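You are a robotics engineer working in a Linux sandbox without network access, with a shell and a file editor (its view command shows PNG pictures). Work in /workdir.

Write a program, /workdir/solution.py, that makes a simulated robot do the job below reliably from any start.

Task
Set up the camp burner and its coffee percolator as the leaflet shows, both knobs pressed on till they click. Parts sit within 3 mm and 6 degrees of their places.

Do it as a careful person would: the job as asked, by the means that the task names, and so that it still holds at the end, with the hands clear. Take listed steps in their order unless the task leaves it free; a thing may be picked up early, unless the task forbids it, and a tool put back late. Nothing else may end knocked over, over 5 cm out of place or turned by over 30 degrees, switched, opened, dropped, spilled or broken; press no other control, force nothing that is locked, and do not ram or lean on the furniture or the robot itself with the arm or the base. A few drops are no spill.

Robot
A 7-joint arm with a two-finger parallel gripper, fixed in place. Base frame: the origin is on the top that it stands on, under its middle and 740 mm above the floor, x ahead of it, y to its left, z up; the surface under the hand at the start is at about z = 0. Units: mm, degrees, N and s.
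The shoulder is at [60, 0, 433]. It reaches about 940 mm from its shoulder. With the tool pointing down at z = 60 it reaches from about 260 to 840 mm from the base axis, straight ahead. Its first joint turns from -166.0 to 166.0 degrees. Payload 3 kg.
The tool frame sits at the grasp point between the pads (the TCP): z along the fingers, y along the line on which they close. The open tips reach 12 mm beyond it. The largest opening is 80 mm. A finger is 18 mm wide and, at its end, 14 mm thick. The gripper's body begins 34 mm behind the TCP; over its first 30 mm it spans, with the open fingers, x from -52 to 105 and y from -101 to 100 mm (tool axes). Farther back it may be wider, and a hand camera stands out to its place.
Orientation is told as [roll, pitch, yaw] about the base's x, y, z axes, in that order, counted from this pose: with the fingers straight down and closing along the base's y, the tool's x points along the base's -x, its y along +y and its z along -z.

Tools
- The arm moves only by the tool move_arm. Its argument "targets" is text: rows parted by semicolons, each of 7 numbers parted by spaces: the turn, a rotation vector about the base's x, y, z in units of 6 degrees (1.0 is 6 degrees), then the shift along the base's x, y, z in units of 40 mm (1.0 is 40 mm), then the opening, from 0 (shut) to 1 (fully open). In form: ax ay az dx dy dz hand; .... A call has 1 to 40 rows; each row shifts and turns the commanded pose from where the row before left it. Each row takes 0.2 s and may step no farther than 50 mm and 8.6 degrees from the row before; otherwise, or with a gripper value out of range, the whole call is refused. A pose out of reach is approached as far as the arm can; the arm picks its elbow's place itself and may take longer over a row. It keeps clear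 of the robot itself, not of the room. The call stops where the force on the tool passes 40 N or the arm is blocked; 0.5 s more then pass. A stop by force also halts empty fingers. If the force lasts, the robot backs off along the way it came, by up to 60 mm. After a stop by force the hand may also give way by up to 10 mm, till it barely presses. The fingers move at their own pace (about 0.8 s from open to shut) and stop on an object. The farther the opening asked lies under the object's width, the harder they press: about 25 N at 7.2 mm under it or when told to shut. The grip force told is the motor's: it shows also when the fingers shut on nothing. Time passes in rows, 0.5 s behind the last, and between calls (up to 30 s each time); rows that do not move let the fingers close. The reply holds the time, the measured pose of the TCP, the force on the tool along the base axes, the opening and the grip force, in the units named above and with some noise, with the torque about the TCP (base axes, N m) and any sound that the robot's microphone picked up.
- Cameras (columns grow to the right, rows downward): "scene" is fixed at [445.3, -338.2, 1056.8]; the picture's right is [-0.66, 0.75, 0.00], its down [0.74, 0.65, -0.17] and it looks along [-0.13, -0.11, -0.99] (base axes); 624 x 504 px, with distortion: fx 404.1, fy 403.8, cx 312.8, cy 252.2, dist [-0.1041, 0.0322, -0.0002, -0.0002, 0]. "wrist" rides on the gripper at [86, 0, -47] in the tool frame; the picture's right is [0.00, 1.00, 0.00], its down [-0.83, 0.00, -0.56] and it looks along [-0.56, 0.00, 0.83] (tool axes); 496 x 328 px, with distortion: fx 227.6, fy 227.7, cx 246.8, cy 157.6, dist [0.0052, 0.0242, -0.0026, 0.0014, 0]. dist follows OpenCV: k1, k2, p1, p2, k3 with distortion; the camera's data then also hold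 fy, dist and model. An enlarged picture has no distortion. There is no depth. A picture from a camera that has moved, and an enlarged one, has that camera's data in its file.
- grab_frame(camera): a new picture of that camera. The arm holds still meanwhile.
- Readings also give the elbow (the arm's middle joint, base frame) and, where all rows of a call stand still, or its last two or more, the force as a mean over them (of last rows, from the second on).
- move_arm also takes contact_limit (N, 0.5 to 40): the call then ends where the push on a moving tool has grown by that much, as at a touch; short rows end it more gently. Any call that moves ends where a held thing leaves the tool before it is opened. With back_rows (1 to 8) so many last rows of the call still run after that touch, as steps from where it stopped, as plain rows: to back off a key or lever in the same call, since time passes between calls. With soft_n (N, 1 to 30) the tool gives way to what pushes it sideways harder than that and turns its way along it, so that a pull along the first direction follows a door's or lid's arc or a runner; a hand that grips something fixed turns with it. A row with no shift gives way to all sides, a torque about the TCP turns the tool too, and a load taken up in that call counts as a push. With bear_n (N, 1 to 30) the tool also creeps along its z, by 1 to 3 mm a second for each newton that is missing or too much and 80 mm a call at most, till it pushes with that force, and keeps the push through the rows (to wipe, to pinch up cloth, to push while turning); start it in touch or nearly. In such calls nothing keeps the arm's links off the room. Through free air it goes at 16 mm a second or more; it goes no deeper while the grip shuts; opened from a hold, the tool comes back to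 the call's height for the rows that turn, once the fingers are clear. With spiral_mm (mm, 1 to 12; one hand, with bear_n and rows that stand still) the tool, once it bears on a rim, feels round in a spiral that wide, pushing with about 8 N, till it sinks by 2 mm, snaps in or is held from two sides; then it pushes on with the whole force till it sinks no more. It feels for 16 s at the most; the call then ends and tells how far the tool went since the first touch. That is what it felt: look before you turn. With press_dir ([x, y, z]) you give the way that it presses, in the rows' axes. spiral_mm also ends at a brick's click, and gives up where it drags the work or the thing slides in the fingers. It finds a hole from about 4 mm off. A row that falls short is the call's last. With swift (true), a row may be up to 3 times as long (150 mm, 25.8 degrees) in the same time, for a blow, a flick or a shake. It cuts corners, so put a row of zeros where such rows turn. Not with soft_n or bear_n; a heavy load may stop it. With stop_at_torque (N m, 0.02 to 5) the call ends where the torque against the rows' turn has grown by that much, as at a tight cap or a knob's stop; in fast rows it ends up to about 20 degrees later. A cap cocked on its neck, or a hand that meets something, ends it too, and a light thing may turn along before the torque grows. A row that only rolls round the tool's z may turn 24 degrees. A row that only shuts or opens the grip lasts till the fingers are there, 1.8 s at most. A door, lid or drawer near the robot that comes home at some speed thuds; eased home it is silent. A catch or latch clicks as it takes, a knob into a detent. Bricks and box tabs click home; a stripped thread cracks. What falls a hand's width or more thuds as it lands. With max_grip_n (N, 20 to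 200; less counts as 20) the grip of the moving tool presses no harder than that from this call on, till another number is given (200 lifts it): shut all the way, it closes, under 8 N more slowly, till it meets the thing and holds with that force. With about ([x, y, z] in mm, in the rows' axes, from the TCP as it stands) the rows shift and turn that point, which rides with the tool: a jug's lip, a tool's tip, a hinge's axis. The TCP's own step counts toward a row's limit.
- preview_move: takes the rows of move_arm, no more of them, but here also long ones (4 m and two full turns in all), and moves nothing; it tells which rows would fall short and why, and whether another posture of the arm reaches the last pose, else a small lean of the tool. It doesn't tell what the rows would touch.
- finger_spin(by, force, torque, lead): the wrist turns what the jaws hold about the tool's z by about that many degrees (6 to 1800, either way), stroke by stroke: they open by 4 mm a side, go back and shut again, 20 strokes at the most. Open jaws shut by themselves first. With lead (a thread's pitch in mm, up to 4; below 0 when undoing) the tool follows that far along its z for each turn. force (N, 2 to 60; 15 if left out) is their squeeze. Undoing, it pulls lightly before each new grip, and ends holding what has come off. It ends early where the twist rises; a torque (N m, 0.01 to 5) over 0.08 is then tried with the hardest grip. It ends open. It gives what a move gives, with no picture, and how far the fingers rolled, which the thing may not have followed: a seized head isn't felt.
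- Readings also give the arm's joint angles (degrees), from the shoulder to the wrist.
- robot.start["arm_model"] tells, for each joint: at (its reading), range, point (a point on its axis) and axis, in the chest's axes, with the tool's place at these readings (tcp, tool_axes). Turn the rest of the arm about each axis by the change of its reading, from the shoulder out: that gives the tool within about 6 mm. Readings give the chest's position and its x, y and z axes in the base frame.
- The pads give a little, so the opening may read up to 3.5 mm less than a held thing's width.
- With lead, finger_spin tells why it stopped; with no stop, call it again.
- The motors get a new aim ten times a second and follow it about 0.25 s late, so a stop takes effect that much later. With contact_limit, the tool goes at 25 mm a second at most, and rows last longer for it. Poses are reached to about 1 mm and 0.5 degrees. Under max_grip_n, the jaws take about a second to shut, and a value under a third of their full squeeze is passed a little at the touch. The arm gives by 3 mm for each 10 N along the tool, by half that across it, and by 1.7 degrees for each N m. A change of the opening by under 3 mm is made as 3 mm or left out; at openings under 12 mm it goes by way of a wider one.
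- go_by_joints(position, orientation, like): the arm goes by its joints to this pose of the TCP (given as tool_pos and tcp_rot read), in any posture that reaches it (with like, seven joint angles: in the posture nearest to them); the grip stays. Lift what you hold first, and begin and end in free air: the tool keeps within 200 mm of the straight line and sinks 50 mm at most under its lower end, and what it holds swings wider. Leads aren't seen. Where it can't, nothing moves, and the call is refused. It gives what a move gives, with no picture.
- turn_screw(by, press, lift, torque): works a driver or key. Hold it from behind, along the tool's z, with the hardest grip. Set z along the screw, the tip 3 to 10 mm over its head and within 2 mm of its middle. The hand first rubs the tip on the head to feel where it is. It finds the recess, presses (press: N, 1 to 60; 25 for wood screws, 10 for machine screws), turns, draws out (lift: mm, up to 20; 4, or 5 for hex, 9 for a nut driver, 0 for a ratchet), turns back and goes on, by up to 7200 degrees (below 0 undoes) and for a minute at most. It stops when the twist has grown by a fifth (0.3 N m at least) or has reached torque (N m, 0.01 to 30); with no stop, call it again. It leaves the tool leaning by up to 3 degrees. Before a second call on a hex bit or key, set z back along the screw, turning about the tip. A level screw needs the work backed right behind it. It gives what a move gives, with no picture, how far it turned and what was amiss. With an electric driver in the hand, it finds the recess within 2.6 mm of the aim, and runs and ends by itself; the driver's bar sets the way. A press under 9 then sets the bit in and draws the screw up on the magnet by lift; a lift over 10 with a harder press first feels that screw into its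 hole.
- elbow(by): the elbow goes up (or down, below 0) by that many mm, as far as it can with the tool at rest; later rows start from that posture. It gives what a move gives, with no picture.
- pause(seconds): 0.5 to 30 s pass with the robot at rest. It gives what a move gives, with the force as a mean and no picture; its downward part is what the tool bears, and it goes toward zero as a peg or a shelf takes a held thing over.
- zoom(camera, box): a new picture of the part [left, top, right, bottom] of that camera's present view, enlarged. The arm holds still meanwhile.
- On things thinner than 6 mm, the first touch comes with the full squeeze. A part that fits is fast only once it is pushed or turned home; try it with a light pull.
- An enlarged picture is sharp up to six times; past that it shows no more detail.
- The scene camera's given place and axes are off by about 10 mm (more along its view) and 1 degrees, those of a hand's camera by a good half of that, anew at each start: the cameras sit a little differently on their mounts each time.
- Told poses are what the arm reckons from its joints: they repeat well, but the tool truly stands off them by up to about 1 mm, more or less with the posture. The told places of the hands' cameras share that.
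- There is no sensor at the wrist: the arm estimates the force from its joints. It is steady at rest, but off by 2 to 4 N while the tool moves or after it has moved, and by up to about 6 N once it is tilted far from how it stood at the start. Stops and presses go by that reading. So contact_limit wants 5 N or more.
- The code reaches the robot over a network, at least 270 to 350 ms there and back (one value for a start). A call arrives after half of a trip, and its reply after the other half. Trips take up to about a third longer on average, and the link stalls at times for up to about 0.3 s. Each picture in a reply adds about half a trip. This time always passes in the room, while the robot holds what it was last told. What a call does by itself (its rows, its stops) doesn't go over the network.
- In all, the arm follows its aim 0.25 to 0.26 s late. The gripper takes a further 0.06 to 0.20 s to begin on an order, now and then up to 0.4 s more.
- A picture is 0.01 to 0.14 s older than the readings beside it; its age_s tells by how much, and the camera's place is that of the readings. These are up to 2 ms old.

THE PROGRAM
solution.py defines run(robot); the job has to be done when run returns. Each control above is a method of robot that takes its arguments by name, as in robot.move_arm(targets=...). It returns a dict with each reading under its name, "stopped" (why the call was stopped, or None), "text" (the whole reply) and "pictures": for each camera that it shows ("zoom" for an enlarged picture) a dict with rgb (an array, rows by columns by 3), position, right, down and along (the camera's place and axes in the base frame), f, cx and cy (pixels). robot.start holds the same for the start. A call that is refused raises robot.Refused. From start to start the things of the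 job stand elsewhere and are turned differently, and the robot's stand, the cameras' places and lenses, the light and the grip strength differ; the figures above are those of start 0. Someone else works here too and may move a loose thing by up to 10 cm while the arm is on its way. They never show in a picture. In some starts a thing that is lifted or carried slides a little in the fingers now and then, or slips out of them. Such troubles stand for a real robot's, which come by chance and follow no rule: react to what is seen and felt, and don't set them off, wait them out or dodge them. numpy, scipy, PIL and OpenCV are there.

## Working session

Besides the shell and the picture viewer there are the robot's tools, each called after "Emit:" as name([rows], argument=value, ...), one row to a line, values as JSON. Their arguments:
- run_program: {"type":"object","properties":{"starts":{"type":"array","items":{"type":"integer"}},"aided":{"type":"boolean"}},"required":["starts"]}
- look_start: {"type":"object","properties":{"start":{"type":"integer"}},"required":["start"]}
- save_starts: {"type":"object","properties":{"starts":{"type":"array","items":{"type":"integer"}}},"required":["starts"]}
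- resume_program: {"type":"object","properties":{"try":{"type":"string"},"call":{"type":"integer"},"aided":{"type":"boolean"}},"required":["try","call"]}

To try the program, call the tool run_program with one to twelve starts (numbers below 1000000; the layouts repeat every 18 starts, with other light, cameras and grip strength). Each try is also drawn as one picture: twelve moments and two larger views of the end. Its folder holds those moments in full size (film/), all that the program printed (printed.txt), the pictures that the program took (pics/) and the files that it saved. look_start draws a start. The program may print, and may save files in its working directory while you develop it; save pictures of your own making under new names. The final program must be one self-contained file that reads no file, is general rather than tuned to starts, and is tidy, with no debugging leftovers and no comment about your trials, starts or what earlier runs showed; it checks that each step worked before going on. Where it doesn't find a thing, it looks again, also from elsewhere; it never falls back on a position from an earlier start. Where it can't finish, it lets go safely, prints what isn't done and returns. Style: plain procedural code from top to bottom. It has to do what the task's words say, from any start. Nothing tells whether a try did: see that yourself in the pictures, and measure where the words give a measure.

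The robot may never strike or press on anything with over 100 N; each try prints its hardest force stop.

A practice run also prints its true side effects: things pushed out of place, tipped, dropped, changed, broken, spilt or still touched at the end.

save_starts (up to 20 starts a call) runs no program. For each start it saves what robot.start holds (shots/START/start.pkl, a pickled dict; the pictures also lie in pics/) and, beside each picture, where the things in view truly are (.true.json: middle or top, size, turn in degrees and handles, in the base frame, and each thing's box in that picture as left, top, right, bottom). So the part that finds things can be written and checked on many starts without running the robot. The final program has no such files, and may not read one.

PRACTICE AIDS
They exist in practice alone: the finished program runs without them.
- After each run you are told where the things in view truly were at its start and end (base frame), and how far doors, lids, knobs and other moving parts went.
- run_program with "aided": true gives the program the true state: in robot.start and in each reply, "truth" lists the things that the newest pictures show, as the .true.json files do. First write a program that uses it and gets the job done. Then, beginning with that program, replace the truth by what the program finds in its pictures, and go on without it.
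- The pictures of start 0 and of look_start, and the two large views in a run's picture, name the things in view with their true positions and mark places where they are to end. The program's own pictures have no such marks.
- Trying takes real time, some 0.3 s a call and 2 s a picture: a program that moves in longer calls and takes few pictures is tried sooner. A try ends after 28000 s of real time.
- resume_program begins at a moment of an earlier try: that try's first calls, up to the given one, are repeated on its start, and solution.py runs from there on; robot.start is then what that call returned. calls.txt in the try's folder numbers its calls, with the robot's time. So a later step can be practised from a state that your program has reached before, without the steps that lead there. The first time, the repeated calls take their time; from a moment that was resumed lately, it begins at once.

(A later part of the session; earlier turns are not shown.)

Emit:
run_program(starts=[113,114,115,116,117,118,119,120,121,122,123,124])

```text
start 113: the program ran to its end; ended at 806 s after 383 calls; force stops 0; side effects: none; picture: runs/060_start113/film.png
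truly, at the start (base frame, mm): camp burner middle [214.0, -485.0, 24.0], turned 84.0 degrees; burner head middle [353.0, -752.0, 21.0], turned 133.0 degrees; burner cap middle [76.0, -818.0, 13.0], turned 15.0 degrees; pot support middle [320.0, -650.0, 35.0], turned 90.0 degrees; pot support middle [270.0, -650.0, 35.0], turned 90.0 degrees; pot support middle [220.0, -650.0, 35.0], turned 90.0 degrees; coffee pot middle [136.0, -338.0, 68.0], turned -179.0 degrees; pump stem middle [200.0, -737.0, 68.0], turned 58.0 degrees; coffee basket middle [281.0, -84.0, 23.0], turned -65.0 degrees; spreader plate middle [370.0, -195.0, 11.0], turned 7.0 degrees; pot lid middle [338.0, -316.0, 19.0], turned 173.0 degrees; gas knob middle [282.0, -600.0, 16.0], turned 98.0 degrees; lid knob middle [164.0, -661.0, 21.0], turned 32.0 degrees; percolator leaflet middle [-96.0, -596.0, 133.0], turned 99.0 degrees
truly, at the end (base frame, mm): camp burner middle [214.0, -485.0, 24.0], turned 84.0 degrees; pot support middle [213.0, -523.0, 61.0], turned -67.0 degrees; pot support middle [153.0, -479.0, 61.0], turned 173.0 degrees; coffee pot middle [197.0, -474.0, 138.0], turned 78.0 degrees; pot lid middle [194.0, -485.0, 203.0], turned 137.0 degrees; gas knob middle [285.0, -493.0, 34.0], turned 1.0 degrees; lid knob middle [194.0, -485.0, 215.0], turned 85.0 degrees; percolator leaflet middle [-96.0, -596.0, 133.0], turned 99.0 degrees; burner board middle [220.0, -707.0, 12.0], turned 90.0 degrees; coffee pot board middle [220.0, -248.0, 4.0], turned 90.0 degrees

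start 114: the program ran to its end; ended at 793 s after 358 calls; force stops 1, the hardest at 40 N; side effects: none; picture: runs/060_start114/film.png
truly, at the start (base frame, mm): camp burner middle [454.0, -203.0, 24.0], turned 0.0 degrees; burner head middle [223.0, -310.0, 23.0], turned 0.0 degrees; burner cap middle [156.0, -205.0, 16.0], turned -4.0 degrees; pot support middle [300.0, -320.0, 35.0], turned 0.0 degrees; pot support middle [300.0, -270.0, 35.0], turned 0.0 degrees; pot support middle [300.0, -220.0, 35.0], turned 0.0 degrees; coffee pot middle [666.0, -134.0, 68.0], turned 28.0 degrees; pump stem middle [220.0, -59.0, 64.0], turned -84.0 degrees; coffee basket middle [801.0, -204.0, 27.0], turned -2.0 degrees; spreader plate middle [824.0, -335.0, 14.0], turned -78.0 degrees; pot lid middle [602.0, -303.0, 19.0], turned -88.0 degrees; gas knob middle [369.0, -352.0, 12.0], turned 105.0 degrees; lid knob middle [342.0, -169.0, 21.0], turned -106.0 degrees; burner board middle [243.0, -220.0, 12.0], turned 0.0 degrees
truly, at the end (base frame, mm): camp burner middle [454.0, -203.0, 24.0], turned 0.0 degrees; pot support middle [491.0, -207.0, 61.0], turned -30.0 degrees; pot support middle [416.0, -207.0, 61.0], turned -150.0 degrees; pot support middle [453.0, -142.0, 61.0], turned 90.0 degrees; coffee pot middle [463.0, -185.0, 138.0], turned -4.0 degrees; pot lid middle [452.0, -183.0, 203.0], turned -119.0 degrees; gas knob middle [453.0, -275.0, 34.0], turned -164.0 degrees; lid knob middle [452.0, -183.0, 215.0], turned 45.0 degrees; percolator leaflet middle [381.0, 90.0, 133.0], turned 5.0 degrees; burner board middle [243.0, -221.0, 12.0], turned 0.0 degrees; coffee pot board middle [709.0, -206.0, 4.0], turned -2.0 degrees

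start 115: the program ran to its end; ended at 760 s after 370 calls; force stops 0; side effects: none; picture: runs/060_start115/film.png
truly, at the start (base frame, mm): camp burner middle [483.0, -184.0, 24.0], turned 133.0 degrees; burner head middle [701.0, -440.0, 21.0], turned 61.0 degrees; burner cap middle [671.0, -169.0, 13.0], turned 121.0 degrees; pot support middle [688.0, -243.0, 35.0], turned 135.0 degrees; pot support middle [652.0, -278.0, 35.0], turned 135.0 degrees; pot support middle [616.0, -313.0, 35.0], turned 135.0 degrees; coffee pot middle [313.0, -102.0, 68.0], turned 165.0 degrees; pump stem middle [550.0, -314.0, 68.0], turned 136.0 degrees; coffee basket middle [262.0, 42.0, 27.0], turned 135.0 degrees; spreader plate middle [344.0, 165.0, 13.0], turned 57.0 degrees; pot lid middle [426.0, -9.0, 19.0], turned 135.0 degrees; gas knob middle [618.0, -437.0, 16.0], turned -37.0 degrees; lid knob middle [834.0, -325.0, 18.0], turned -112.0 degrees; percolator leaflet middle [293.0, -439.0, 133.0], turned 153.0 degrees; burner board middle [657.0, -354.0, 12.0], turned 135.0 degrees
truly, at the end (base frame, mm): camp burner middle [483.0, -184.0, 24.0], turned 133.0 degrees; pot support middle [460.0, -154.0, 61.0], turned 103.0 degrees; pot support middle [512.0, -208.0, 61.0], turned -16.0 degrees; pot support middle [439.0, -226.0, 61.0], turned -137.0 degrees; coffee pot middle [463.0, -188.0, 138.0], turned 133.0 degrees; pot lid middle [471.0, -197.0, 203.0], turned -77.0 degrees; gas knob middle [535.0, -134.0, 34.0], turned 37.0 degrees; lid knob middle [471.0, -197.0, 215.0], turned 47.0 degrees; percolator leaflet middle [293.0, -439.0, 133.0], turned 153.0 degrees; burner board middle [657.0, -354.0, 12.0], turned 135.0 degrees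; coffee pot board middle [331.0, -20.0, 4.0], turned 135.0 degrees

start 116: the program ran to its end; ended at 863 s after 414 calls; force stops 0; side effects: none; picture: runs/060_start116/film.png
truly, at the start (base frame, mm): camp burner middle [145.0, -485.0, 24.0], turned 90.0 degrees; burner head middle [290.0, -583.0, 13.0], turned -171.0 degrees; burner cap middle [24.0, -798.0, 13.0], turned -47.0 degrees; pot support middle [275.0, -651.0, 35.0], turned 87.0 degrees; pot support middle [225.0, -649.0, 35.0], turned 87.0 degrees; pot support middle [175.0, -646.0, 35.0], turned 87.0 degrees; coffee pot middle [86.0, -325.0, 68.0], turned 156.0 degrees; pump stem middle [162.0, -707.0, 68.0], turned -160.0 degrees; coffee basket middle [177.0, -156.0, 27.0], turned 89.0 degrees; spreader plate middle [299.0, -139.0, 14.0], turned -3.0 degrees; pot lid middle [287.0, -315.0, 19.0], turned 117.0 degrees; gas knob middle [100.0, -806.0, 16.0], turned 17.0 degrees; lid knob middle [188.0, -807.0, 21.0], turned 25.0 degrees; coffee pot board middle [181.0, -248.0, 4.0], turned 89.0 degrees; percolator leaflet middle [-149.0, -585.0, 133.0], turned 89.0 degrees; burner board middle [172.0, -704.0, 12.0], turned 87.0 degrees
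truly, at the end (base frame, mm): camp burner middle [145.0, -485.0, 24.0], turned 90.0 degrees; pot support middle [148.0, -447.0, 61.0], turned 60.0 degrees; pot support middle [148.0, -523.0, 61.0], turned -60.0 degrees; pot support middle [84.0, -485.0, 61.0], turned 180.0 degrees; coffee pot middle [129.0, -474.0, 138.0], turned 89.0 degrees; pot lid middle [128.0, -485.0, 203.0], turned 85.0 degrees; gas knob middle [217.0, -485.0, 34.0], turned -57.0 degrees; lid knob middle [128.0, -485.0, 215.0], turned -139.0 degrees; percolator leaflet middle [-149.0, -585.0, 133.0], turned 89.0 degrees; burner board middle [173.0, -704.0, 12.0], turned 87.0 degrees; coffee pot board middle [181.0, -248.0, 4.0], turned 89.0 degrees

start 117: the program ran to its end; ended at 865 s after 379 calls; force stops 0; side effects: none; picture: runs/060_start117/film.png
truly, at the start (base frame, mm): camp burner middle [199.0, -480.0, 24.0], turned 88.0 degrees; burner head middle [123.0, -719.0, 21.0], turned 3.0 degrees; burner cap middle [75.0, -800.0, 13.0], turned -27.0 degrees; pot support middle [320.0, -650.0, 35.0], turned 90.0 degrees; pot support middle [270.0, -650.0, 35.0], turned 90.0 degrees; pot support middle [220.0, -650.0, 35.0], turned 90.0 degrees; coffee pot middle [150.0, -293.0, 68.0], turned 120.0 degrees; pump stem middle [94.0, -633.0, 68.0], turned -150.0 degrees; coffee basket middle [215.0, -156.0, 27.0], turned 90.0 degrees; spreader plate middle [311.0, -143.0, 14.0], turned -101.0 degrees; pot lid middle [341.0, -315.0, 19.0], turned 141.0 degrees; gas knob middle [266.0, -799.0, 16.0], turned 69.0 degrees; lid knob middle [221.0, -595.0, 21.0], turned -24.0 degrees; percolator leaflet middle [-119.0, -488.0, 133.0], turned 87.0 degrees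; coffee pot board middle [220.0, -248.0, 4.0], turned 90.0 degrees
truly, at the end (base frame, mm): camp burner middle [199.0, -480.0, 24.0], turned 88.0 degrees; pot support middle [201.0, -517.0, 61.0], turned -62.0 degrees; pot support middle [138.0, -478.0, 61.0], turned 178.0 degrees; coffee pot middle [182.0, -466.0, 138.0], turned 87.0 degrees; pot lid middle [182.0, -478.0, 203.0], turned -57.0 degrees; gas knob middle [271.0, -482.0, 34.0], turned -38.0 degrees; lid knob middle [182.0, -478.0, 215.0], turned -177.0 degrees; percolator leaflet middle [-119.0, -488.0, 133.0], turned 87.0 degrees; burner board middle [220.0, -707.0, 12.0], turned 90.0 degrees; coffee pot board middle [220.0, -248.0, 4.0], turned 90.0 degrees

start 118: the program ran to its end; ended at 738 s after 356 calls; force stops 0; side effects: none; picture: runs/060_start118/film.png
truly, at the start (base frame, mm): camp burner middle [189.0, -497.0, 24.0], turned 91.0 degrees; burner head middle [341.0, -737.0, 22.0], turned 147.0 degrees; burner cap middle [197.0, -732.0, 16.0], turned -72.0 degrees; pot support middle [320.0, -662.0, 35.0], turned 87.0 degrees; pot support middle [270.0, -659.0, 35.0], turned 87.0 degrees; pot support middle [220.0, -657.0, 35.0], turned 87.0 degrees; coffee pot middle [128.0, -293.0, 68.0], turned 112.0 degrees; pump stem middle [136.0, -645.0, 68.0], turned 87.0 degrees; coffee basket middle [212.0, -166.0, 27.0], turned 82.0 degrees; spreader plate middle [340.0, -165.0, 14.0], turned -7.0 degrees; pot lid middle [300.0, -334.0, 19.0], turned -152.0 degrees; gas knob middle [180.0, -808.0, 16.0], turned -146.0 degrees; lid knob middle [117.0, -761.0, 21.0], turned -141.0 degrees; percolator leaflet middle [-124.0, -480.0, 133.0], turned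 103.0 degrees; coffee pot board middle [204.0, -258.0, 4.0], turned 82.0 degrees
truly, at the end (base frame, mm): camp burner middle [189.0, -497.0, 24.0], turned 91.0 degrees; burner head middle [171.0, -498.0, 48.0], turned -123.0 degrees; pot support middle [192.0, -459.0, 61.0], turned 60.0 degrees; pot support middle [193.0, -535.0, 61.0], turned -59.0 degrees; pot support middle [128.0, -499.0, 61.0], turned -180.0 degrees; coffee pot middle [170.0, -487.0, 138.0], turned 91.0 degrees; pot lid middle [170.0, -499.0, 203.0], turned 75.0 degrees; gas knob middle [261.0, -497.0, 34.0], turned 140.0 degrees; lid knob middle [170.0, -499.0, 215.0], turned 85.0 degrees; burner board middle [217.0, -714.0, 12.0], turned 87.0 degrees; percolator leaflet middle [-124.0, -480.0, 133.0], turned 103.0 degrees; coffee pot board middle [204.0, -258.0, 4.0], turned 82.0 degrees

start 119: the program ran to its end; ended at 734 s after 352 calls; force stops 0; side effects: none; picture: runs/060_start119/film.png
truly, at the start (base frame, mm): camp burner middle [150.0, -481.0, 24.0], turned 93.0 degrees; burner head middle [74.0, -640.0, 21.0], turned 128.0 degrees; burner cap middle [46.0, -743.0, 16.0], turned 61.0 degrees; pot support middle [255.0, -640.0, 35.0], turned 98.0 degrees; pot support middle [205.0, -646.0, 35.0], turned 98.0 degrees; pot support middle [155.0, -653.0, 35.0], turned 98.0 degrees; coffee pot middle [100.0, -293.0, 68.0], turned 120.0 degrees; pump stem middle [158.0, -777.0, 68.0], turned 98.0 degrees; coffee basket middle [165.0, -156.0, 27.0], turned 90.0 degrees; spreader plate middle [272.0, -120.0, 14.0], turned 102.0 degrees; pot lid middle [245.0, -308.0, 19.0], turned 90.0 degrees; gas knob middle [288.0, -652.0, 16.0], turned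 -89.0 degrees; lid knob middle [223.0, -781.0, 21.0], turned 88.0 degrees; percolator leaflet middle [-139.0, -364.0, 133.0], turned 90.0 degrees
truly, at the end (base frame, mm): camp burner middle [150.0, -481.0, 24.0], turned 93.0 degrees; pot support middle [152.0, -443.0, 61.0], turned 63.0 degrees; pot support middle [155.0, -519.0, 61.0], turned -57.0 degrees; pot support middle [89.0, -484.0, 61.0], turned -178.0 degrees; coffee pot middle [131.0, -471.0, 138.0], turned 93.0 degrees; pot lid middle [131.0, -481.0, 203.0], turned 63.0 degrees; gas knob middle [222.0, -477.0, 34.0], turned 93.0 degrees; lid knob middle [131.0, -481.0, 215.0], turned 90.0 degrees; burner board middle [164.0, -709.0, 12.0], turned 97.0 degrees; percolator leaflet middle [-139.0, -364.0, 133.0], turned 90.0 degrees; coffee pot board middle [170.0, -248.0, 4.0], turned 90.0 degrees

start 120: the program ran to its end; ended at 831 s after 381 calls; force stops 0; side effects: none; picture: runs/060_start120/film.png
truly, at the start (base frame, mm): camp burner middle [162.0, -493.0, 24.0], turned -50.0 degrees; burner head middle [109.0, -308.0, 21.0], turned 135.0 degrees; burner cap middle [-131.0, -339.0, 16.0], turned -62.0 degrees; pot support middle [-16.0, -438.0, 35.0], turned -47.0 degrees; pot support middle [21.0, -404.0, 35.0], turned -47.0 degrees; pot support middle [57.0, -370.0, 35.0], turned -47.0 degrees; coffee pot middle [364.0, -576.0, 68.0], turned -13.0 degrees; pump stem middle [56.0, -243.0, 68.0], turned 16.0 degrees; coffee basket middle [420.0, -717.0, 27.0], turned -43.0 degrees; spreader plate middle [303.0, -758.0, 14.0], turned 12.0 degrees; pot lid middle [231.0, -653.0, 19.0], turned -142.0 degrees; gas knob middle [-72.0, -305.0, 16.0],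 turned 172.0 degrees; lid knob middle [6.0, -191.0, 21.0], turned -35.0 degrees; burner board middle [18.0, -328.0, 12.0], turned -47.0 degrees; yellow cloth middle [-185.0, -203.0, 19.0], its own corners [[-194.0, -200.0, 1.0], [-119.0, -259.0, 6.0], [-112.0, -245.0, 23.0], [-290.0, -203.0, 1.0]], 29% lying open
truly, at the end (base frame, mm): camp burner middle [162.0, -493.0, 24.0], turned -50.0 degrees; pot support middle [184.0, -525.0, 61.0], turned -80.0 degrees; pot support middle [136.0, -467.0, 61.0], turned 160.0 degrees; pot support middle [210.0, -454.0, 61.0], turned 40.0 degrees; coffee pot middle [182.0, -489.0, 138.0], turned -50.0 degrees; pot lid middle [176.0, -481.0, 203.0], turned -11.0 degrees; gas knob middle [107.0, -539.0, 34.0], turned -14.0 degrees; lid knob middle [176.0, -481.0, 215.0], turned -25.0 degrees; burner board middle [19.0, -327.0, 12.0], turned -47.0 degrees; percolator leaflet middle [423.0, -266.0, 133.0], turned -34.0 degrees; coffee pot board middle [350.0, -658.0, 4.0], turned -43.0 degrees

start 121: the program ran to its end; ended at 772 s after 383 calls; force stops 0; side effects: none; picture: runs/060_start121/film.png
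truly, at the start (base frame, mm): camp burner middle [479.0, -178.0, 24.0], turned -179.0 degrees; burner head middle [175.0, -314.0, 22.0], turned -123.0 degrees; burner cap middle [164.0, -224.0, 16.0], turned -76.0 degrees; pot support middle [280.0, -337.0, 35.0], turned -8.0 degrees; pot support middle [287.0, -288.0, 35.0], turned -8.0 degrees; pot support middle [294.0, -238.0, 35.0], turned -8.0 degrees; coffee pot middle [656.0, -150.0, 68.0], turned 30.0 degrees; pump stem middle [324.0, -116.0, 68.0], turned -134.0 degrees; coffee basket middle [794.0, -215.0, 27.0], turned 0.0 degrees; spreader plate middle [803.0, -345.0, 14.0], turned -163.0 degrees; pot lid middle [642.0, -295.0, 19.0], turned 0.0 degrees; gas knob middle [174.0, -89.0, 16.0], turned -45.0 degrees; lid knob middle [247.0, -152.0, 21.0], turned -76.0 degrees; percolator leaflet middle [508.0, 75.0, 133.0], turned 3.0 degrees
truly, at the end (base frame, mm): camp burner middle [479.0, -178.0, 24.0], turned -179.0 degrees; pot support middle [517.0, -174.0, 61.0], turned 31.0 degrees; pot support middle [480.0, -240.0, 61.0], turned -89.0 degrees; coffee pot middle [469.0, -197.0, 138.0], turned -178.0 degrees; pot lid middle [480.0, -197.0, 203.0], turned -28.0 degrees; gas knob middle [477.0, -106.0, 34.0], turned 1.0 degrees; lid knob middle [480.0, -197.0, 215.0], turned -59.0 degrees; coffee pot board middle [702.0, -220.0, 4.0], turned 0.0 degrees; percolator leaflet middle [508.0, 75.0, 133.0], turned 3.0 degrees; burner board middle [237.0, -230.0, 12.0], turned -8.0 degrees

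start 122: the program ran to its end; ended at 845 s after 408 calls; force stops 0; side effects: none; picture: runs/060_start122/film.png
truly, at the start (base frame, mm): camp burner middle [461.0, -215.0, 24.0], turned 6.0 degrees; burner head middle [206.0, -298.0, 23.0], turned -3.0 degrees; burner cap middle [140.0, -198.0, 16.0], turned -125.0 degrees; pot support middle [283.0, -312.0, 35.0], turned -3.0 degrees; pot support middle [286.0, -262.0, 35.0], turned -3.0 degrees; pot support middle [288.0, -212.0, 35.0], turned -3.0 degrees; coffee pot middle [663.0, -139.0, 68.0], turned 26.0 degrees; pump stem middle [293.0, -83.0, 68.0], turned 163.0 degrees; coffee basket middle [795.0, -214.0, 27.0], turned -4.0 degrees; spreader plate middle [760.0, -327.0, 14.0], turned 153.0 degrees; pot lid middle [638.0, -283.0, 19.0], turned -4.0 degrees; gas knob middle [229.0, -75.0, 16.0], turned -20.0 degrees; lid knob middle [224.0, -163.0, 21.0], turned 33.0 degrees; burner board middle [231.0, -209.0, 12.0], turned -3.0 degrees; yellow cloth middle [13.0, -274.0, 19.0], its own corners [[4.0, -279.0, 1.0], [99.0, -268.0, 6.0], [94.0, -253.0, 23.0], [-61.0, -348.0, 1.0]], 29% lying open
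truly, at the end (base frame, mm): camp burner middle [461.0, -215.0, 24.0], turned 6.0 degrees; pot support middle [499.0, -215.0, 61.0], turned -24.0 degrees; pot support middle [424.0, -222.0, 61.0], turned -145.0 degrees; pot support middle [455.0, -153.0, 61.0], turned 96.0 degrees; coffee pot middle [469.0, -195.0, 138.0], turned 6.0 degrees; pot lid middle [458.0, -197.0, 203.0], turned 17.0 degrees; gas knob middle [468.0, -286.0, 34.0], turned -105.0 degrees; lid knob middle [458.0, -197.0, 215.0], turned 42.0 degrees; burner board middle [231.0, -209.0, 12.0], turned -3.0 degrees; percolator leaflet middle [505.0, 140.0, 133.0], turned 3.0 degrees; coffee pot board middle [703.0, -213.0, 4.0], turned -4.0 degrees

start 123: the program ran to its end; ended at 751 s after 364 calls; force stops 0; side effects: none; picture: runs/060_start123/film.png
truly, at the start (base frame, mm): camp burner middle [487.0, -193.0, 24.0], turned 130.0 degrees; burner head middle [801.0, -303.0, 21.0], turned 124.0 degrees; burner cap middle [568.0, -297.0, 16.0], turned -79.0 degrees; pot support middle [713.0, -219.0, 35.0], turned 131.0 degrees; pot support middle [675.0, -251.0, 35.0], turned 131.0 degrees; pot support middle [637.0, -284.0, 35.0], turned 131.0 degrees; coffee pot middle [289.0, -121.0, 68.0], turned 166.0 degrees; pump stem middle [578.0, -461.0, 64.0], turned -60.0 degrees; coffee basket middle [237.0, 22.0, 27.0], turned 136.0 degrees; spreader plate middle [315.0, 133.0, 14.0], turned -160.0 degrees; pot lid middle [436.0, -2.0, 19.0], turned 94.0 degrees; gas knob middle [742.0, -410.0, 16.0], turned -129.0 degrees; lid knob middle [514.0, -361.0, 19.0], turned -149.0 degrees; coffee pot board middle [306.0, -39.0, 4.0], turned 136.0 degrees
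truly, at the end (base frame, mm): camp burner middle [487.0, -193.0, 24.0], turned 130.0 degrees; pot support middle [466.0, -161.0, 61.0], turned 100.0 degrees; pot support middle [515.0, -220.0, 61.0], turned -20.0 degrees; pot support middle [441.0, -232.0, 61.0], turned -141.0 degrees; coffee pot middle [468.0, -196.0, 138.0], turned 129.0 degrees; pot lid middle [475.0, -205.0, 203.0], turned -3.0 degrees; gas knob middle [543.0, -147.0, 34.0], turned 121.0 degrees; lid knob middle [475.0, -205.0, 215.0], turned -20.0 degrees; percolator leaflet middle [309.0, -471.0, 133.0], turned 130.0 degrees; burner board middle [674.0, -328.0, 12.0], turned 131.0 degrees; coffee pot board middle [306.0, -39.0, 4.0], turned 136.0 degrees

start 124: the program ran to its end; ended at 843 s after 396 calls; force stops 1, the hardest at 45 N; side effects: none; picture: runs/060_start124/film.png
truly, at the start (base frame, mm): camp burner middle [145.0, -485.0, 24.0], turned 90.0 degrees; burner head middle [118.0, -641.0, 21.0], turned 50.0 degrees; burner cap middle [159.0, -788.0, 16.0], turned -109.0 degrees; pot support middle [283.0, -659.0, 35.0], turned 89.0 degrees; pot support middle [233.0, -658.0, 35.0], turned 89.0 degrees; pot support middle [183.0, -657.0, 35.0], turned 89.0 degrees; coffee pot middle [42.0, -337.0, 68.0], turned 175.0 degrees; pump stem middle [23.0, -808.0, 64.0], turned 157.0 degrees; coffee basket middle [165.0, -156.0, 27.0], turned 90.0 degrees; spreader plate middle [295.0, -162.0, 14.0], turned 148.0 degrees; pot lid middle [249.0, -335.0, 19.0], turned 143.0 degrees; gas knob middle [314.0, -690.0, 16.0], turned 4.0 degrees; lid knob middle [218.0, -608.0, 21.0], turned 100.0 degrees; coffee pot board middle [170.0, -248.0, 4.0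], turned 90.0 degrees; percolator leaflet middle [-169.0, -454.0, 133.0], turned 83.0 degrees; burner board middle [182.0, -714.0, 12.0], turned 89.0 degrees
truly, at the end (base frame, mm): camp burner middle [145.0, -485.0, 24.0], turned 90.0 degrees; pot support middle [149.0, -447.0, 61.0], turned 60.0 degrees; pot support middle [149.0, -523.0, 61.0], turned -60.0 degrees; pot support middle [84.0, -486.0, 61.0], turned -180.0 degrees; coffee pot middle [128.0, -496.0, 138.0], turned -85.0 degrees; pot lid middle [127.0, -485.0, 203.0], turned 113.0 degrees; gas knob middle [217.0, -485.0, 34.0], turned 7.0 degrees; lid knob middle [127.0, -485.0, 215.0], turned 161.0 degrees; percolator leaflet middle [-169.0, -454.0, 133.0], turned 83.0 degrees; burner board middle [182.0, -714.0, 12.0], turned 89.0 degrees; coffee pot board middle [170.0, -248.0, 4.0], turned 90.0 degrees
```

```bash
cd /workdir && ls && ls runs | tail -20 && ls runs/060_start124 | head && wc -l src/*
```

```text
build.py
dev
lg
mont.py
pics
resume.py
runs
shots
solution.py
src
start0
tmp
tools_sum.py
054_start5
054_start7
054_start9
055_start9
056_start3
057_start3
058_start11
059_start5
060_start113
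060_start114
060_start115
060_start116
060_start117
060_start118
060_start119
060_start120
060_start121
060_start122
060_start123
060_start124
calls.txt
film
film.png
pics
printed.txt
solution.py
   95 src/a_geometry.py
  210 src/b_models.py
  290 src/c_arm.py
  424 src/d_vision.py
  254 src/e_find.py
  700 src/f_job.py
 1973 total
```

```bash
cd /workdir && cat src/d_vision.py
```

```text
# ---------------------------------------------------------------- pictures

def told_camera(picture):
    pose = shift(*picture['position'])
    axes = np.stack([picture['right'], picture['down'], picture['along']], 1)
    pose[:3, :3] = Rotation.from_matrix(axes).as_matrix()
    return pose


def make_view(picture):
    """A picture without distortion and in nearly linear light, with its camera's data."""
    rgb, centre = np.asarray(picture['rgb']), np.array([picture['cx'], picture['cy']])
    lens = np.array([[picture['f'], 0, centre[0]], [0, picture.get('fy', picture['f']), centre[1]], [0, 0, 1]])
    if np.any(picture.get('dist')):
        plain = np.array([[picture['f'], 0, centre[0]], [0, picture['f'], centre[1]], [0, 0, 1]])
        maps = cv2.initUndistortRectifyMap(lens, np.array(picture['dist']), None, plain, rgb.shape[1::-1], cv2.CV_32F)
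        rgb = cv2.remap(rgb, *maps, cv2.INTER_CUBIC, borderMode=cv2.BORDER_REPLICATE)
    light = cv2.GaussianBlur((rgb.astype(np.float32) / 255) ** 1.8, (0, 0), 0.9)
    balanced = np.minimum(rgb / S.cast, 255 / S.cast.max()).astype(np.float32) / 255
    tones = cv2.cvtColor(cv2.GaussianBlur(balanced, (0, 0), 0.6), cv2.COLOR_RGB2HSV)
    tones[..., 0] = (tones[..., 0] + 60) % 360 - 60
    view = SimpleNamespace(rgb=rgb, light=light, tones=tones, told=told_camera(picture), f=picture['f'],
                           centre=centre, size=np.array(rgb.shape[1::-1]), width=S.width, maps={})
    view.tool = view.told @ np.linalg.inv(S.mount)
    view.load = (S.held, view.tool @ S.grip) if S.held else None
    view.number = S.count  #dev
    return view


def camera(view):
    return view.told @ S.mount_error


def project(view, points):
    """Pixels and depths of points."""
    own = apply(np.linalg.inv(camera(view)), points)
    depth = np.maximum(own[..., 2:], 1)
    return own[..., :2] / depth * view.f + view.centre, depth[..., 0]


def inside(view, pixels):
    return ((pixels > 3) & (pixels < view.size - 4)).all(-1)


def sample(view, image, points):
    """The values of an image of the view at points in the room; zero outside it."""
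    pixels = project(view, points)[0]
    column, row = (np.clip(pixels[..., i] + 0.5, 0, view.size[i] - 1).astype(np.int32) for i in (0, 1))
    return image[row, column] * inside(view, pixels)


def snapshot():
    return make_view(S.robot.grab_frame(camera='wrist')['pictures']['wrist'])


def close_up(points, margin):
    """An enlarged picture of the hand camera that holds the points and so many mm round them."""
    lens = S.robot.start['pictures']['wrist']
    size = np.array(lens['rgb'].shape[1::-1])
    own = apply(np.linalg.inv(S.tool @ S.mount @ S.mount_error), points)
    depth = np.maximum(own[:, 2:], 20)
    pixels = np.clip(own[:, :2] / depth * lens['f'] + [lens['cx'], lens['cy']], 0, size)
    span = np.ptp(pixels, axis=0) + 2 * margin * lens['f'] / np.median(depth)
    span = np.round(size * np.clip((span / size).max(), 1 / 6, 1))
    corner = np.round(np.clip((pixels.min(0) + pixels.max(0) - span) / 2, 0, size - span))
    box = [int(value) for value in (*corner, *(corner + span))]
    return make_view(S.robot.zoom(camera='wrist', box=box)['pictures']['zoom'])


FINGER_SHAPE = [slab([(-1, 12), (15, 12), (16, -5), (26, -22), (26, -34), (9, -34), (9, -20), (-1, -7)],
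                     9.5, turn(z=90), drawn=False)]


def fingers(view):
    return [view.tool @ turn(z=side) @ shift(y=view.width / 2) for side in (0, 180)]


def in_sight(view, name, pose, points):
    """Which points of a thing neither it, nor other things, nor the fingers hide."""
    eye = camera(view)[:3, 3]
    screens = [(solids_of(name, pose), pose)]
    screens += [(SHAPES[kind(other)], at) for other, at in S.things.items() if other not in (name, S.held)
                and other != 'rack' and (other in LARGE or distance(at, pose) < 200)]
    screens += [(FINGER_SHAPE, at) for at in fingers(view)]
    if view.load and view.load[0] != name:
        screens.append((SHAPES[kind(view.load[0])], view.load[1]))
    seen = inside(view, project(view, points)[0])
    for solids, at in screens:
        if seen.any():
            seen[seen] = ~hidden(solids, at, points[seen], eye)
    return seen


def visible_edges(view, name, pose, pixels_apart):
    """Points and directions, in a thing's own frame, of its edges that a view should show."""
    eye = apply(np.linalg.inv(pose), camera(view)[:3, 3])
    points, directions = outline(solids_of(name, pose), eye, max(0.7, pixels_apart * np.linalg.norm(eye) / view.f))
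    seen = in_sight(view, name, pose, apply(pose, points))
    return points[seen], directions[seen]


def edge_pixels(view, pose, points, directions):
    """Pixels, normals in the picture and depths of a thing's edge points."""
    pixels, depth = project(view, apply(pose, points))
    along = unit(project(view, apply(pose, points + 0.05 * directions))[0] - pixels)
    return pixels, along[:, ::-1] * [-1, 1], depth


# ---------------------------------------------------------------- matching edges

def balance(normals):
    """Weights for edge points, with which a few edges across a thing count beside many along it."""
    doubled = (normals[:, 0] + 1j * normals[:, 1]) ** 2
    weights = 1 / (1.15 + (doubled * doubled.mean().conjugate()).real)
    return weights / weights.mean()


def nearest_edges(view, pixels, normals, reach):
    """How many pixels along its normal each point lies from an edge, and how clear that edge is (0 to 1)."""
    steps = np.arange(-int(reach) - 3, int(reach) + 4, dtype=np.float32)
    profile = 0
    for aside in (-1.5, 0, 1.5):
        at = (pixels + aside * normals[:, ::-1] * [-1, 1])[:, None] + normals[:, None] * steps[:, None]
        profile += cv2.remap(view.light, at.astype(np.float32), None, cv2.INTER_LINEAR, borderMode=cv2.BORDER_REPLICATE)
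    slope = np.linalg.norm(profile[:, 2:] - profile[:, :-2], axis=2)
    before, middle, after = slope[:, :-2], slope[:, 1:-1], slope[:, 2:]
    contrast = middle / np.sqrt(np.linalg.norm(profile[:, 2:-2], axis=2) + 0.1)
    clear = np.clip((contrast - 0.02) / 0.08, 0, 1.5) * ((middle >= before) & (middle > after))
    best = np.arange(len(pixels)), (clear * np.exp(-0.5 * (steps[2:-2] / (0.6 * reach)) ** 2)).argmax(1)
    bend = np.minimum(before[best] - 2 * middle[best] + after[best], -1e-6)
    offsets = steps[2:-2][best[1]] + np.clip(0.5 * (before[best] - after[best]) / bend, -0.5, 0.5)
    return offsets, np.minimum(clear[best], 1)


def edge_maps(view, scale):
    """For twelve directions, how near each pixel of the reduced picture is to an edge across it."""
    if scale not in view.maps:
        image = cv2.resize(view.light, None, fx=1 / scale, fy=1 / scale, interpolation=cv2.INTER_AREA)
        dx, dy = (cv2.Sobel(image, cv2.CV_32F, *order) for order in ((1, 0), (0, 1)))
        norm = 1.8 * (3 * np.linalg.norm(image, axis=2) + 0.1)
        xx, xy, yy = ((a * b).sum(2) / norm for a, b in ((dx, dx), (dx, dy), (dy, dy)))
        maps = []
        for angle in np.arange(12) * np.pi / 12:
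            c, s = float(np.cos(angle)), float(np.sin(angle))
            across = np.sqrt(np.abs(c * c * xx + 2 * c * s * xy + s * s * yy))
            along = np.sqrt(np.abs(s * s * xx - 2 * c * s * xy + c * c * yy))
            strength = np.maximum(across - 2 * along - 0.01, 0)
            maps.append(np.pad(cv2.GaussianBlur(strength / (strength + 0.05), (0, 0), 0.7), 1))
        view.maps[scale] = np.array(maps)
    return view.maps[scale]


def sweep(view, name, pose, offsets, pitch):
    """How well a thing's edges match with it shifted by each offset; these lie so many mm apart."""
    depth = project(view, pose[:3, 3])[1]
    scale = max(1, int(0.8 * pitch * view.f / depth + 0.5))
    points, directions = visible_edges(view, name, pose, max(3, 2 * scale))
    if len(points) < 8:
        return np.zeros(len(offsets))
    maps = edge_maps(view, scale)
    normals = edge_pixels(view, pose, points, directions)[1]
    layers = np.round(np.arctan2(normals[:, 1], normals[:, 0]) * 12 / np.pi).astype(int) % 12
    pixels = (project(view, apply(pose, points) + offsets[:, None])[0] + 0.5) / scale + 1
    column, row = (np.clip(pixels[..., i], 0, maps.shape[2 - i] - 1).astype(np.int32) for i in (0, 1))
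    return maps[layers, row, column] @ balance(normals) / (len(points) + 4)


def fit(views, name, pose, spread, reach, axes=np.eye(3)):
    """Draws a thing's edges onto those of views, from a reach of so many mm down to a pixel or two.

    spread tells how far the pose may be off: mm along, then degrees about the given axes.
    Returns the pose, the share of its edges that were found, and the information on the pose.
    """
    frame = np.kron(np.eye(2), axes)
    prior, start = frame @ np.diag(1 / np.square(spread, dtype=float)) @ frame.T, pose
    for index, coarseness in enumerate([*np.linspace(1, 0, 8), 0, 0]):
        if index % 4 == 0:
            edges = [(view, *visible_edges(view, name, pose, 4)) for view in views]
            edges = [entry for entry in edges if len(entry[1]) >= 12]
            if not edges:
                return start, 0.0, np.zeros((6, 6))
        information, pull, shares = 0, prior @ difference(pose, start), []
        for view, points, directions in edges:
            pixel_reach = 2 * max(0.5 * reach * view.f / project(view, start[:3, 3])[1], 1) ** coarseness
            pixels, normals, depth = edge_pixels(view, pose, points, directions)
            offsets, clear = nearest_edges(view, pixels, normals, pixel_reach)
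            slant = (normals * (pixels - view.centre)).sum(1, keepdims=True) / view.f
            push = np.hstack([normals, -slant]) @ camera(view)[:3, :3].T * (view.f / depth)[:, None]
            effect = np.hstack([push, np.radians(np.cross(points @ pose[:3, :3].T, push))])
            weights = clear / (1 + (2.5 * offsets / pixel_reach) ** 2) ** 2 / pixel_reach ** 2
            information = information + effect.T @ (effect * weights[:, None])
            pull = pull + effect.T @ (weights * offsets)
            shares.extend(balance(normals) * clear * np.exp(-0.5 * offsets ** 2))
        pose = moved(pose, np.linalg.solve(information + prior, pull))
    return pose, float(np.mean(shares)), information


def match(views, name, starts, reach, spread, axes=np.eye(3), pitch=1.0, depth=0):
    """The best fit from several starts, each tried up to reach mm along two of the axes and depth along the third."""
    steps = np.arange(-reach, reach + 0.1, pitch)
    offsets = lattice(steps, steps, np.arange(-depth, depth + 0.1, pitch)) @ axes.T
    scores = np.array([sum(sweep(view, name, start, offsets, pitch) for view in views) for start in starts])
    fits = [fit(views, name, shift(*offsets[scores[index].argmax()]) @ starts[index], spread, 1.5 * pitch, axes)
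            for index in np.argsort(-scores.max(1))[:4]]
    return max(fits, key=lambda result: result[1])


# ---------------------------------------------------------------- telling the things apart

# The least and the most hue (degrees), saturation and brightness of each thing.
SILVER, BLUE, DARK = ((-60, 0, 0.27), (300, 0.24, 1)), ((205, 0.2, 0), (248, 1, 1)), ((-60, 0, 0), (300, 0.45, 0.38))
PAINTS = {'burner': ((70, 0.09, 0.12), (185, 0.55, 0.7)), 'pot': BLUE, 'lid': BLUE, 'knobbed lid': BLUE,
          'gas knob': ((-20, 0.42, 0.2), (16, 1, 1)), 'lid knob': ((20, 0.5, 0.25), (37, 1, 1)),
          'burner head': ((35, 0.53, 0.2), (60, 1, 1)), 'burner cap': ((-60, 0, 0), (300, 0.25, 0.4)),
          'basket': SILVER, 'spreader plate': SILVER, 'pump stem': SILVER, 'stem foot': SILVER,
          'support': DARK, 'full rack': DARK, 'board': ((26, 0.18, 0.22), (52, 0.52, 1))}
# The height of the rim by which each thing is best known.
MAIN_RIM = {'gas knob': 14, 'burner head': 26, 'burner cap': 13, 'support': 44, 'pot': 120, 'pump stem': 3,
            'basket': 38, 'spreader plate': 3, 'lid': 8, 'lid knob': 13, 'knobbed lid': 8}
# The tilts at which a fallen part may rest, each with the tilt under which it falls to the rest before it.
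RESTS = {'gas knob': {90: 45, 180: 103}, 'burner head': {45: 10, 90: 78, 180: 102}, 'burner cap': {90: 72, 180: 92},
         'support': {90: 5}, 'pot': {92: 25, 180: 135}, 'pump stem': {101: 20}, 'basket': {90: 50, 180: 112},
         'spreader plate': {160: 76, 180: 170}, 'lid': {160: 75, 180: 170}, 'lid knob': {103: 42, 180: 112},
         'knobbed lid': {140: 60}}
KEYED = ('burner', 'support', 'pot', 'full rack')


def painted(view, name):
    """A mask of the pixels that have a thing's colour."""
    return cv2.inRange(view.tones, *PAINTS[kind(name)]) > 0


def covered(view, without=()):
    """A mask of the pixels that the fingers and the known things take up."""
    mask = np.zeros(view.size[::-1], np.uint8)
    skins = [skin_of(name, pose) for name, pose in S.things.items() if name not in (*LARGE, 'rack', S.held, *without)]
    for skin in skins + [apply(pose, surface(FINGER_SHAPE, 20)) for pose in fingers(view)]:
        cv2.fillConvexPoly(mask, cv2.convexHull(project(view, skin)[0].astype(np.int32)), 1)
    return mask > 0


def share_in_sight(view, name, pose):
    """How much of a thing's edges neither the picture's border nor anything else hides."""
    eye, solids = camera(view)[:3, 3], solids_of(name, pose)
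    points = apply(pose, outline(solids, apply(np.linalg.inv(pose), eye), 3)[0])
    return in_sight(view, name, pose, points[~hidden(solids, pose, points, eye)]).mean()


def likeness(view, name, pose, quality):
    """The quality of a fit, lowered if the thing's colour isn't there or little of it is in sight.

    The stem partly mirrors the colours round it. The rack's wooden ring is told from the lid knob by its dark hole.
    """
    skin = SKINS[kind(name)]
    skin = skin[in_sight(view, name, pose, apply(pose, skin))]
    middle, rim = (sample(view, view.tones[..., 2], apply(pose, circle(radius, 15, 2))).mean() for radius in (5, 14))
    if not len(skin) or name == 'lid knob' and not astray(pose) and middle < 0.65 * rim:
        return 0.0
    colour = sample(view, painted(view, name), apply(pose, skin * (1 if name == 'full rack' else [0.9, 0.9, 1]))).mean()
    colour /= 0.36 if name == 'pump stem' else 0.55
    return quality * min(1, colour) * min(1, share_in_sight(view, name, pose) / 0.65)


def turned_to_handle(view, pose):
    """The pot's pose turned to where its dark handle shows, if it shows."""
    yaws, corners = np.arange(0, 360, 3), np.array([(54, 0, 104), (72, 0, 102), (78, 0, 52), (56, 0, 40)])
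    bar = np.vstack([spaced(a, b, 5) for a, b in zip(corners, corners[1:])])
    points = np.array([apply(pose @ turn(z=yaw), bar) for yaw in yaws])
    seen = ~hidden(SHAPES['pot'][:1], pose, points.reshape(-1, 3), camera(view)[:3, 3]).reshape(len(yaws), -1)
    shade = np.log(sample(view, view.tones[..., 2], points) + 0.03)
    darker = np.minimum(np.roll(shade, 3, 0), np.roll(shade, -3, 0)) - shade
    scores = (np.tanh(3 * darker) * sample(view, painted(view, 'support'), points) * seen).sum(1)
    return pose @ turn(z=yaws[scores.argmax()]) if scores.max() > 5 else pose


def stances(view, name, pose, feet, most_lean=0):
    """Poses with the foot at given heights, level or leaning, that keep a part's main rim on its line of sight."""
    eye, height = camera(view)[:3, 3], MAIN_RIM[kind(name)]
    sight = apply(pose, (0, 0, height)) - eye
    step = min(7, 330 / SKINS[kind(name)][:, 2].max())
    leans = [turn(*axis) for lean in np.arange(step, most_lean, step) for axis in circle(lean, 0, 1.2 * step)]
    return [shift(*(eye + sight * (foot + lean[2, 2] * height - eye[2]) / sight[2])) @ lean
            @ turn(z=heading(pose)) @ shift(z=-height) for lean in leans or [np.eye(4)] for foot in feet]


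def match_rack(view, support, pitch):
    """The best fit of the full rack to a view in which one of its supports seems to stand so, either way round."""
    starts = [shift(*support[:2, 3], BOARD) @ turn(z=heading(support) + yaw) @ flip @ np.linalg.inv(holder)
              for yaw in (0, -3, 3, -6, 6) for holder in HOLDERS.values()
              for flip in (np.eye(4), turn(z=180), shift(x=-15) @ turn(z=180))]
    return match([view], 'full rack', starts, 6, [9, 9, 0.7, 0.3, 0.3, 4], pitch=pitch)


def wood_share(view, name, pose):
    """How much of the ground round a part is a board's wood."""
    around = circle(RADII[kind(name)] + 6, pose[2, 3] if tilt(pose) < 26 else 4, 3) + middle_of(name, pose) * [1, 1, 0]
    around = around[in_sight(view, name, pose, around)]
    return sample(view, painted(view, 'board'), around).mean() if len(around) > 8 else 0.5


def measure_loose(view, name, pose):
    """The pose of a part near the given one, on the table, a board or its edge, and how like the part it looks."""
    spin = 5 if kind(name) in KEYED else 0.01
    if name == 'full rack':
        best = match_rack(view, pose, 1.5)
    elif astray(pose):
        best = match([view], name, [pose], 2, [1, 1, 0.2, 0.4, 0.4, 1], camera(view)[:3, :3])
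    elif kind(name) == 'support':
        spread = [2, 2, 0.5, 0.5, 0.5, 1]
        best = match([view], name, [pose], 5 if distance(camera(view), pose) < 220 else 1, spread)
        farther = match([view], name, [upright(pose) @ turn(x=lean) for lean in (-5, 0, 5)], 9, spread)
        if farther[1] > best[1] + 0.2:
            best = farther
    else:
        wood = wood_share(view, name, pose)
        starts = stances(view, name, pose, [BOARD] if wood > 0.8 else [0, BOARD])
        best = match([view], name, starts, 5, [9, 9, 0.7, 0.5, 0.5, spin])
        starts = stances(view, name, best[0], [5.5], 12 if name == 'pot' else 25) + [pose]
        leaning = match([view], name, starts, 4, [9, 9, 1.5, 5, 5, spin])
        if leaning[1] > best[1] + (0.15 if wood > 0.8 else 0.04):
            best = leaning
    if name == 'pot' and not astray(pose):
        starts = [turned_to_handle(view, best[0]) @ turn(z=yaw) for yaw in (0, -2, 2)]
        best = match([view], name, starts, 1, [2, 2, 1, 1, 1, 3])
    return best[0], likeness(view, name, *best[:2])


def attitudes(name, tilts):
    """Poses that tip a part about its middle by the given angles to every side."""
    step = np.clip(300 / SIZES[kind(name)], 8, 18)
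    girths = [360 if kind(name) in KEYED else 360 * np.sin(np.radians(angle)) for angle in tilts]
    return np.array([turn(z=yaw) @ turn(y=angle) @ turn(z=spin) @ shift(*-CENTRES[kind(name)])
                     for angle, girth in zip(tilts, girths) for yaw in np.linspace(0, 360, int(girth / step) + 1, False)
                     for spin in ((0, 90, 270) if kind(name) == 'support' and angle > 45 else (90,))])


def on_the_ground(name, poses):
    """The poses shifted so that the part's lowest point is at height zero."""
    lowest = (poses[:, 2, :3] @ SKINS[kind(name)].T).min(1) + poses[:, 2, 3]
    return shifted(poses, np.outer(lowest, [0, 0, -1]))


def measure_any_way(views, name, guess):
    """The pose of a part that lies any way up near a guessed one, and how like the part it looks in the views.

    The pose that explains the most edges wins; one that would hang in the air counts less.
    """
    step, results = np.clip(300 / SIZES[kind(name)], 9, 18), []
    families = [shift(*middle_of(name, guess)) @ attitudes(name, tilts)
                for tilts in np.array_split(np.linspace(0, 180, int(180 / step) + 1), 6)]
    for starts in [[guess], *families]:
        pose = match(views, name, starts, 16, [9] * 6, pitch=4, depth=12)[0]
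        if kind(name) in KEYED:
            pose = match(views, name, [pose @ turn(z=yaw) for yaw in range(0, 360, 8)], 2, [4] * 6, pitch=2)[0]
        about = middle_of(name, pose)
        starts = [shift(*about) @ turn(*axis) @ shift(*-about) @ pose for axis in [np.zeros(3), *circle(3.5, 0, 3)]]
        pose, quality, _ = match(views, name, starts, 3, [4] * 6, pitch=1.5, depth=4.5)
        lowest, wood = skin_of(name, pose)[:, 2].min(), np.mean([wood_share(view, name, pose) for view in views])
        score = np.mean([likeness(view, name, pose, quality) for view in views]) * (lowest > -8 or len(views) == 1)
        resting = BOARD * (wood > 0.85) - 2.5 < lowest < BOARD * (wood > 0.1) + 2.5
        edges = sum(len(visible_edges(view, name, pose, 4)[0]) for view in views)
        results.append(((score - 0.3) * edges * (1 if resting else 0.6), pose, score))
    note('  any way', *('%.0f:%.2f/%.0f' % (tilt(pose), score, evidence) for evidence, pose, score in results))  #dev
    return max(results, key=lambda entry: entry[0])[1:]


def likely_poses(view, name):
    """Where a view may show a thing that isn't known yet, as likeness and pose, the likeliest first."""
    any_way, racked = name in S.fallen, name == 'full rack'
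    cue = 'support' if racked else 'stem foot' if name == 'pump stem' and not any_way else kind(name)
    mask, wood = painted(view, cue) & ~covered(view, S.built if name == 'burner' else ()), painted(view, 'board')
    skin = SKINS[cue][::len(SKINS[cue]) // 30] * [0.8, 0.8, 1]
    ways = [turn(z=yaw) for yaw in range(0, 360, 15 if racked else 360)]
    if any_way:
        ways = on_the_ground(name, attitudes(name, [0, *RESTS[cue]]))
    steps, tiles, found = np.arange(-30, 30, 2.5), np.arange(-600, 601, 60), []

    def promise(entry):
        off = distance(entry[1], S.fallen[name]) if any_way else 0
        return entry[0] / (1 + (off / 300) ** 2)

    for tile in lattice(tiles, tiles, [0 if name == 'burner' else 6]):
        place, offsets = shift(*tile + S.middle), lattice(steps, steps, [0])
        within = np.linalg.norm(tile) < (620 if any_way else 520) and wall_room(place[:3, 3]) > 60
        if not within or not inside(view, project(view, place[:3, 3])[0]):
            continue
        if racked:
            offsets = offsets[sample(view, wood, apply(place, circle(28, 0, 8)) + offsets[:, None]).mean(1) > 0.45]
        for pose in place @ ways:
            shares = sample(view, mask, apply(pose, skin) + offsets[:, None]).mean(1)
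            fitting = np.flatnonzero(shares > 0.35)
            if len(fitting):
                scores = sweep(view, cue, pose, offsets[fitting], 2.5) * np.minimum(shares[fitting], 0.7)
                found.append((scores.max(), shift(*offsets[fitting[scores.argmax()]]) @ pose))
    results, tried = [], []
    for _, pose in sorted(found, key=promise, reverse=True):
        if len(tried) < 5 + 3 * any_way and all(np.linalg.norm(middle_of(cue, pose) - other) > 20 for other in tried):
            starts = [pose @ turn(z=yaw) for yaw in range(0, 360, 8 if cue in KEYED else 360)]
            lean = 5 if any_way else 0.5
            pose, quality, _ = match([view], cue, starts, 7.5, [9, 9, 6, lean, lean, 5], pitch=1.5)
            tried.append(middle_of(cue, pose))
            if racked:
                pose, quality, _ = match_rack(view, pose, 2.0)
            results.append((likeness(view, name if racked else cue, pose, quality), pose if any_way else upright(pose)))
    return sorted(results, key=promise, reverse=True)


def leaflet_pose(views):
    """How well views show the leaflet, a white sheet that leans back from the burner, and its pose."""
    whites = [(np.log(view.tones[..., 2] * (1 - view.tones[..., 1]) + 0.02) + 4) * ~covered(view) for view in views]
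    inner, outer = (apply(SHEET, np.vstack([spaced(a, b, np.linalg.norm(b - a) / 14)
                                            for a, b in rectangle(210 + rim, 150 + rim, 0)['segments']]))
                    for rim in (-6, 7))
    offsets, found = lattice(range(-240, 241, 6), range(120, 380, 6), [0]), []
    for yaw in np.arange(0, 360, 2.5):
        frame, scores = shift(*S.middle) @ turn(z=yaw), 0
        for view, white in zip(views, whites):
            within, without = (sample(view, white, apply(frame, rim + offsets[:, None])) for rim in (inner, outer))
            scores += ((np.tanh(4 * (within - without)) - 0.5) * (within * without > 0)).mean(1)
        found.append((scores.max(), frame @ shift(*offsets[scores.argmax()])))
    score, pose = max(found, key=lambda entry: entry[0])
    return score, upright(fit(views[-1:], 'leaflet', pose, [9, 9, 0.5, 0.1, 0.1, 3], 10)[0])
```

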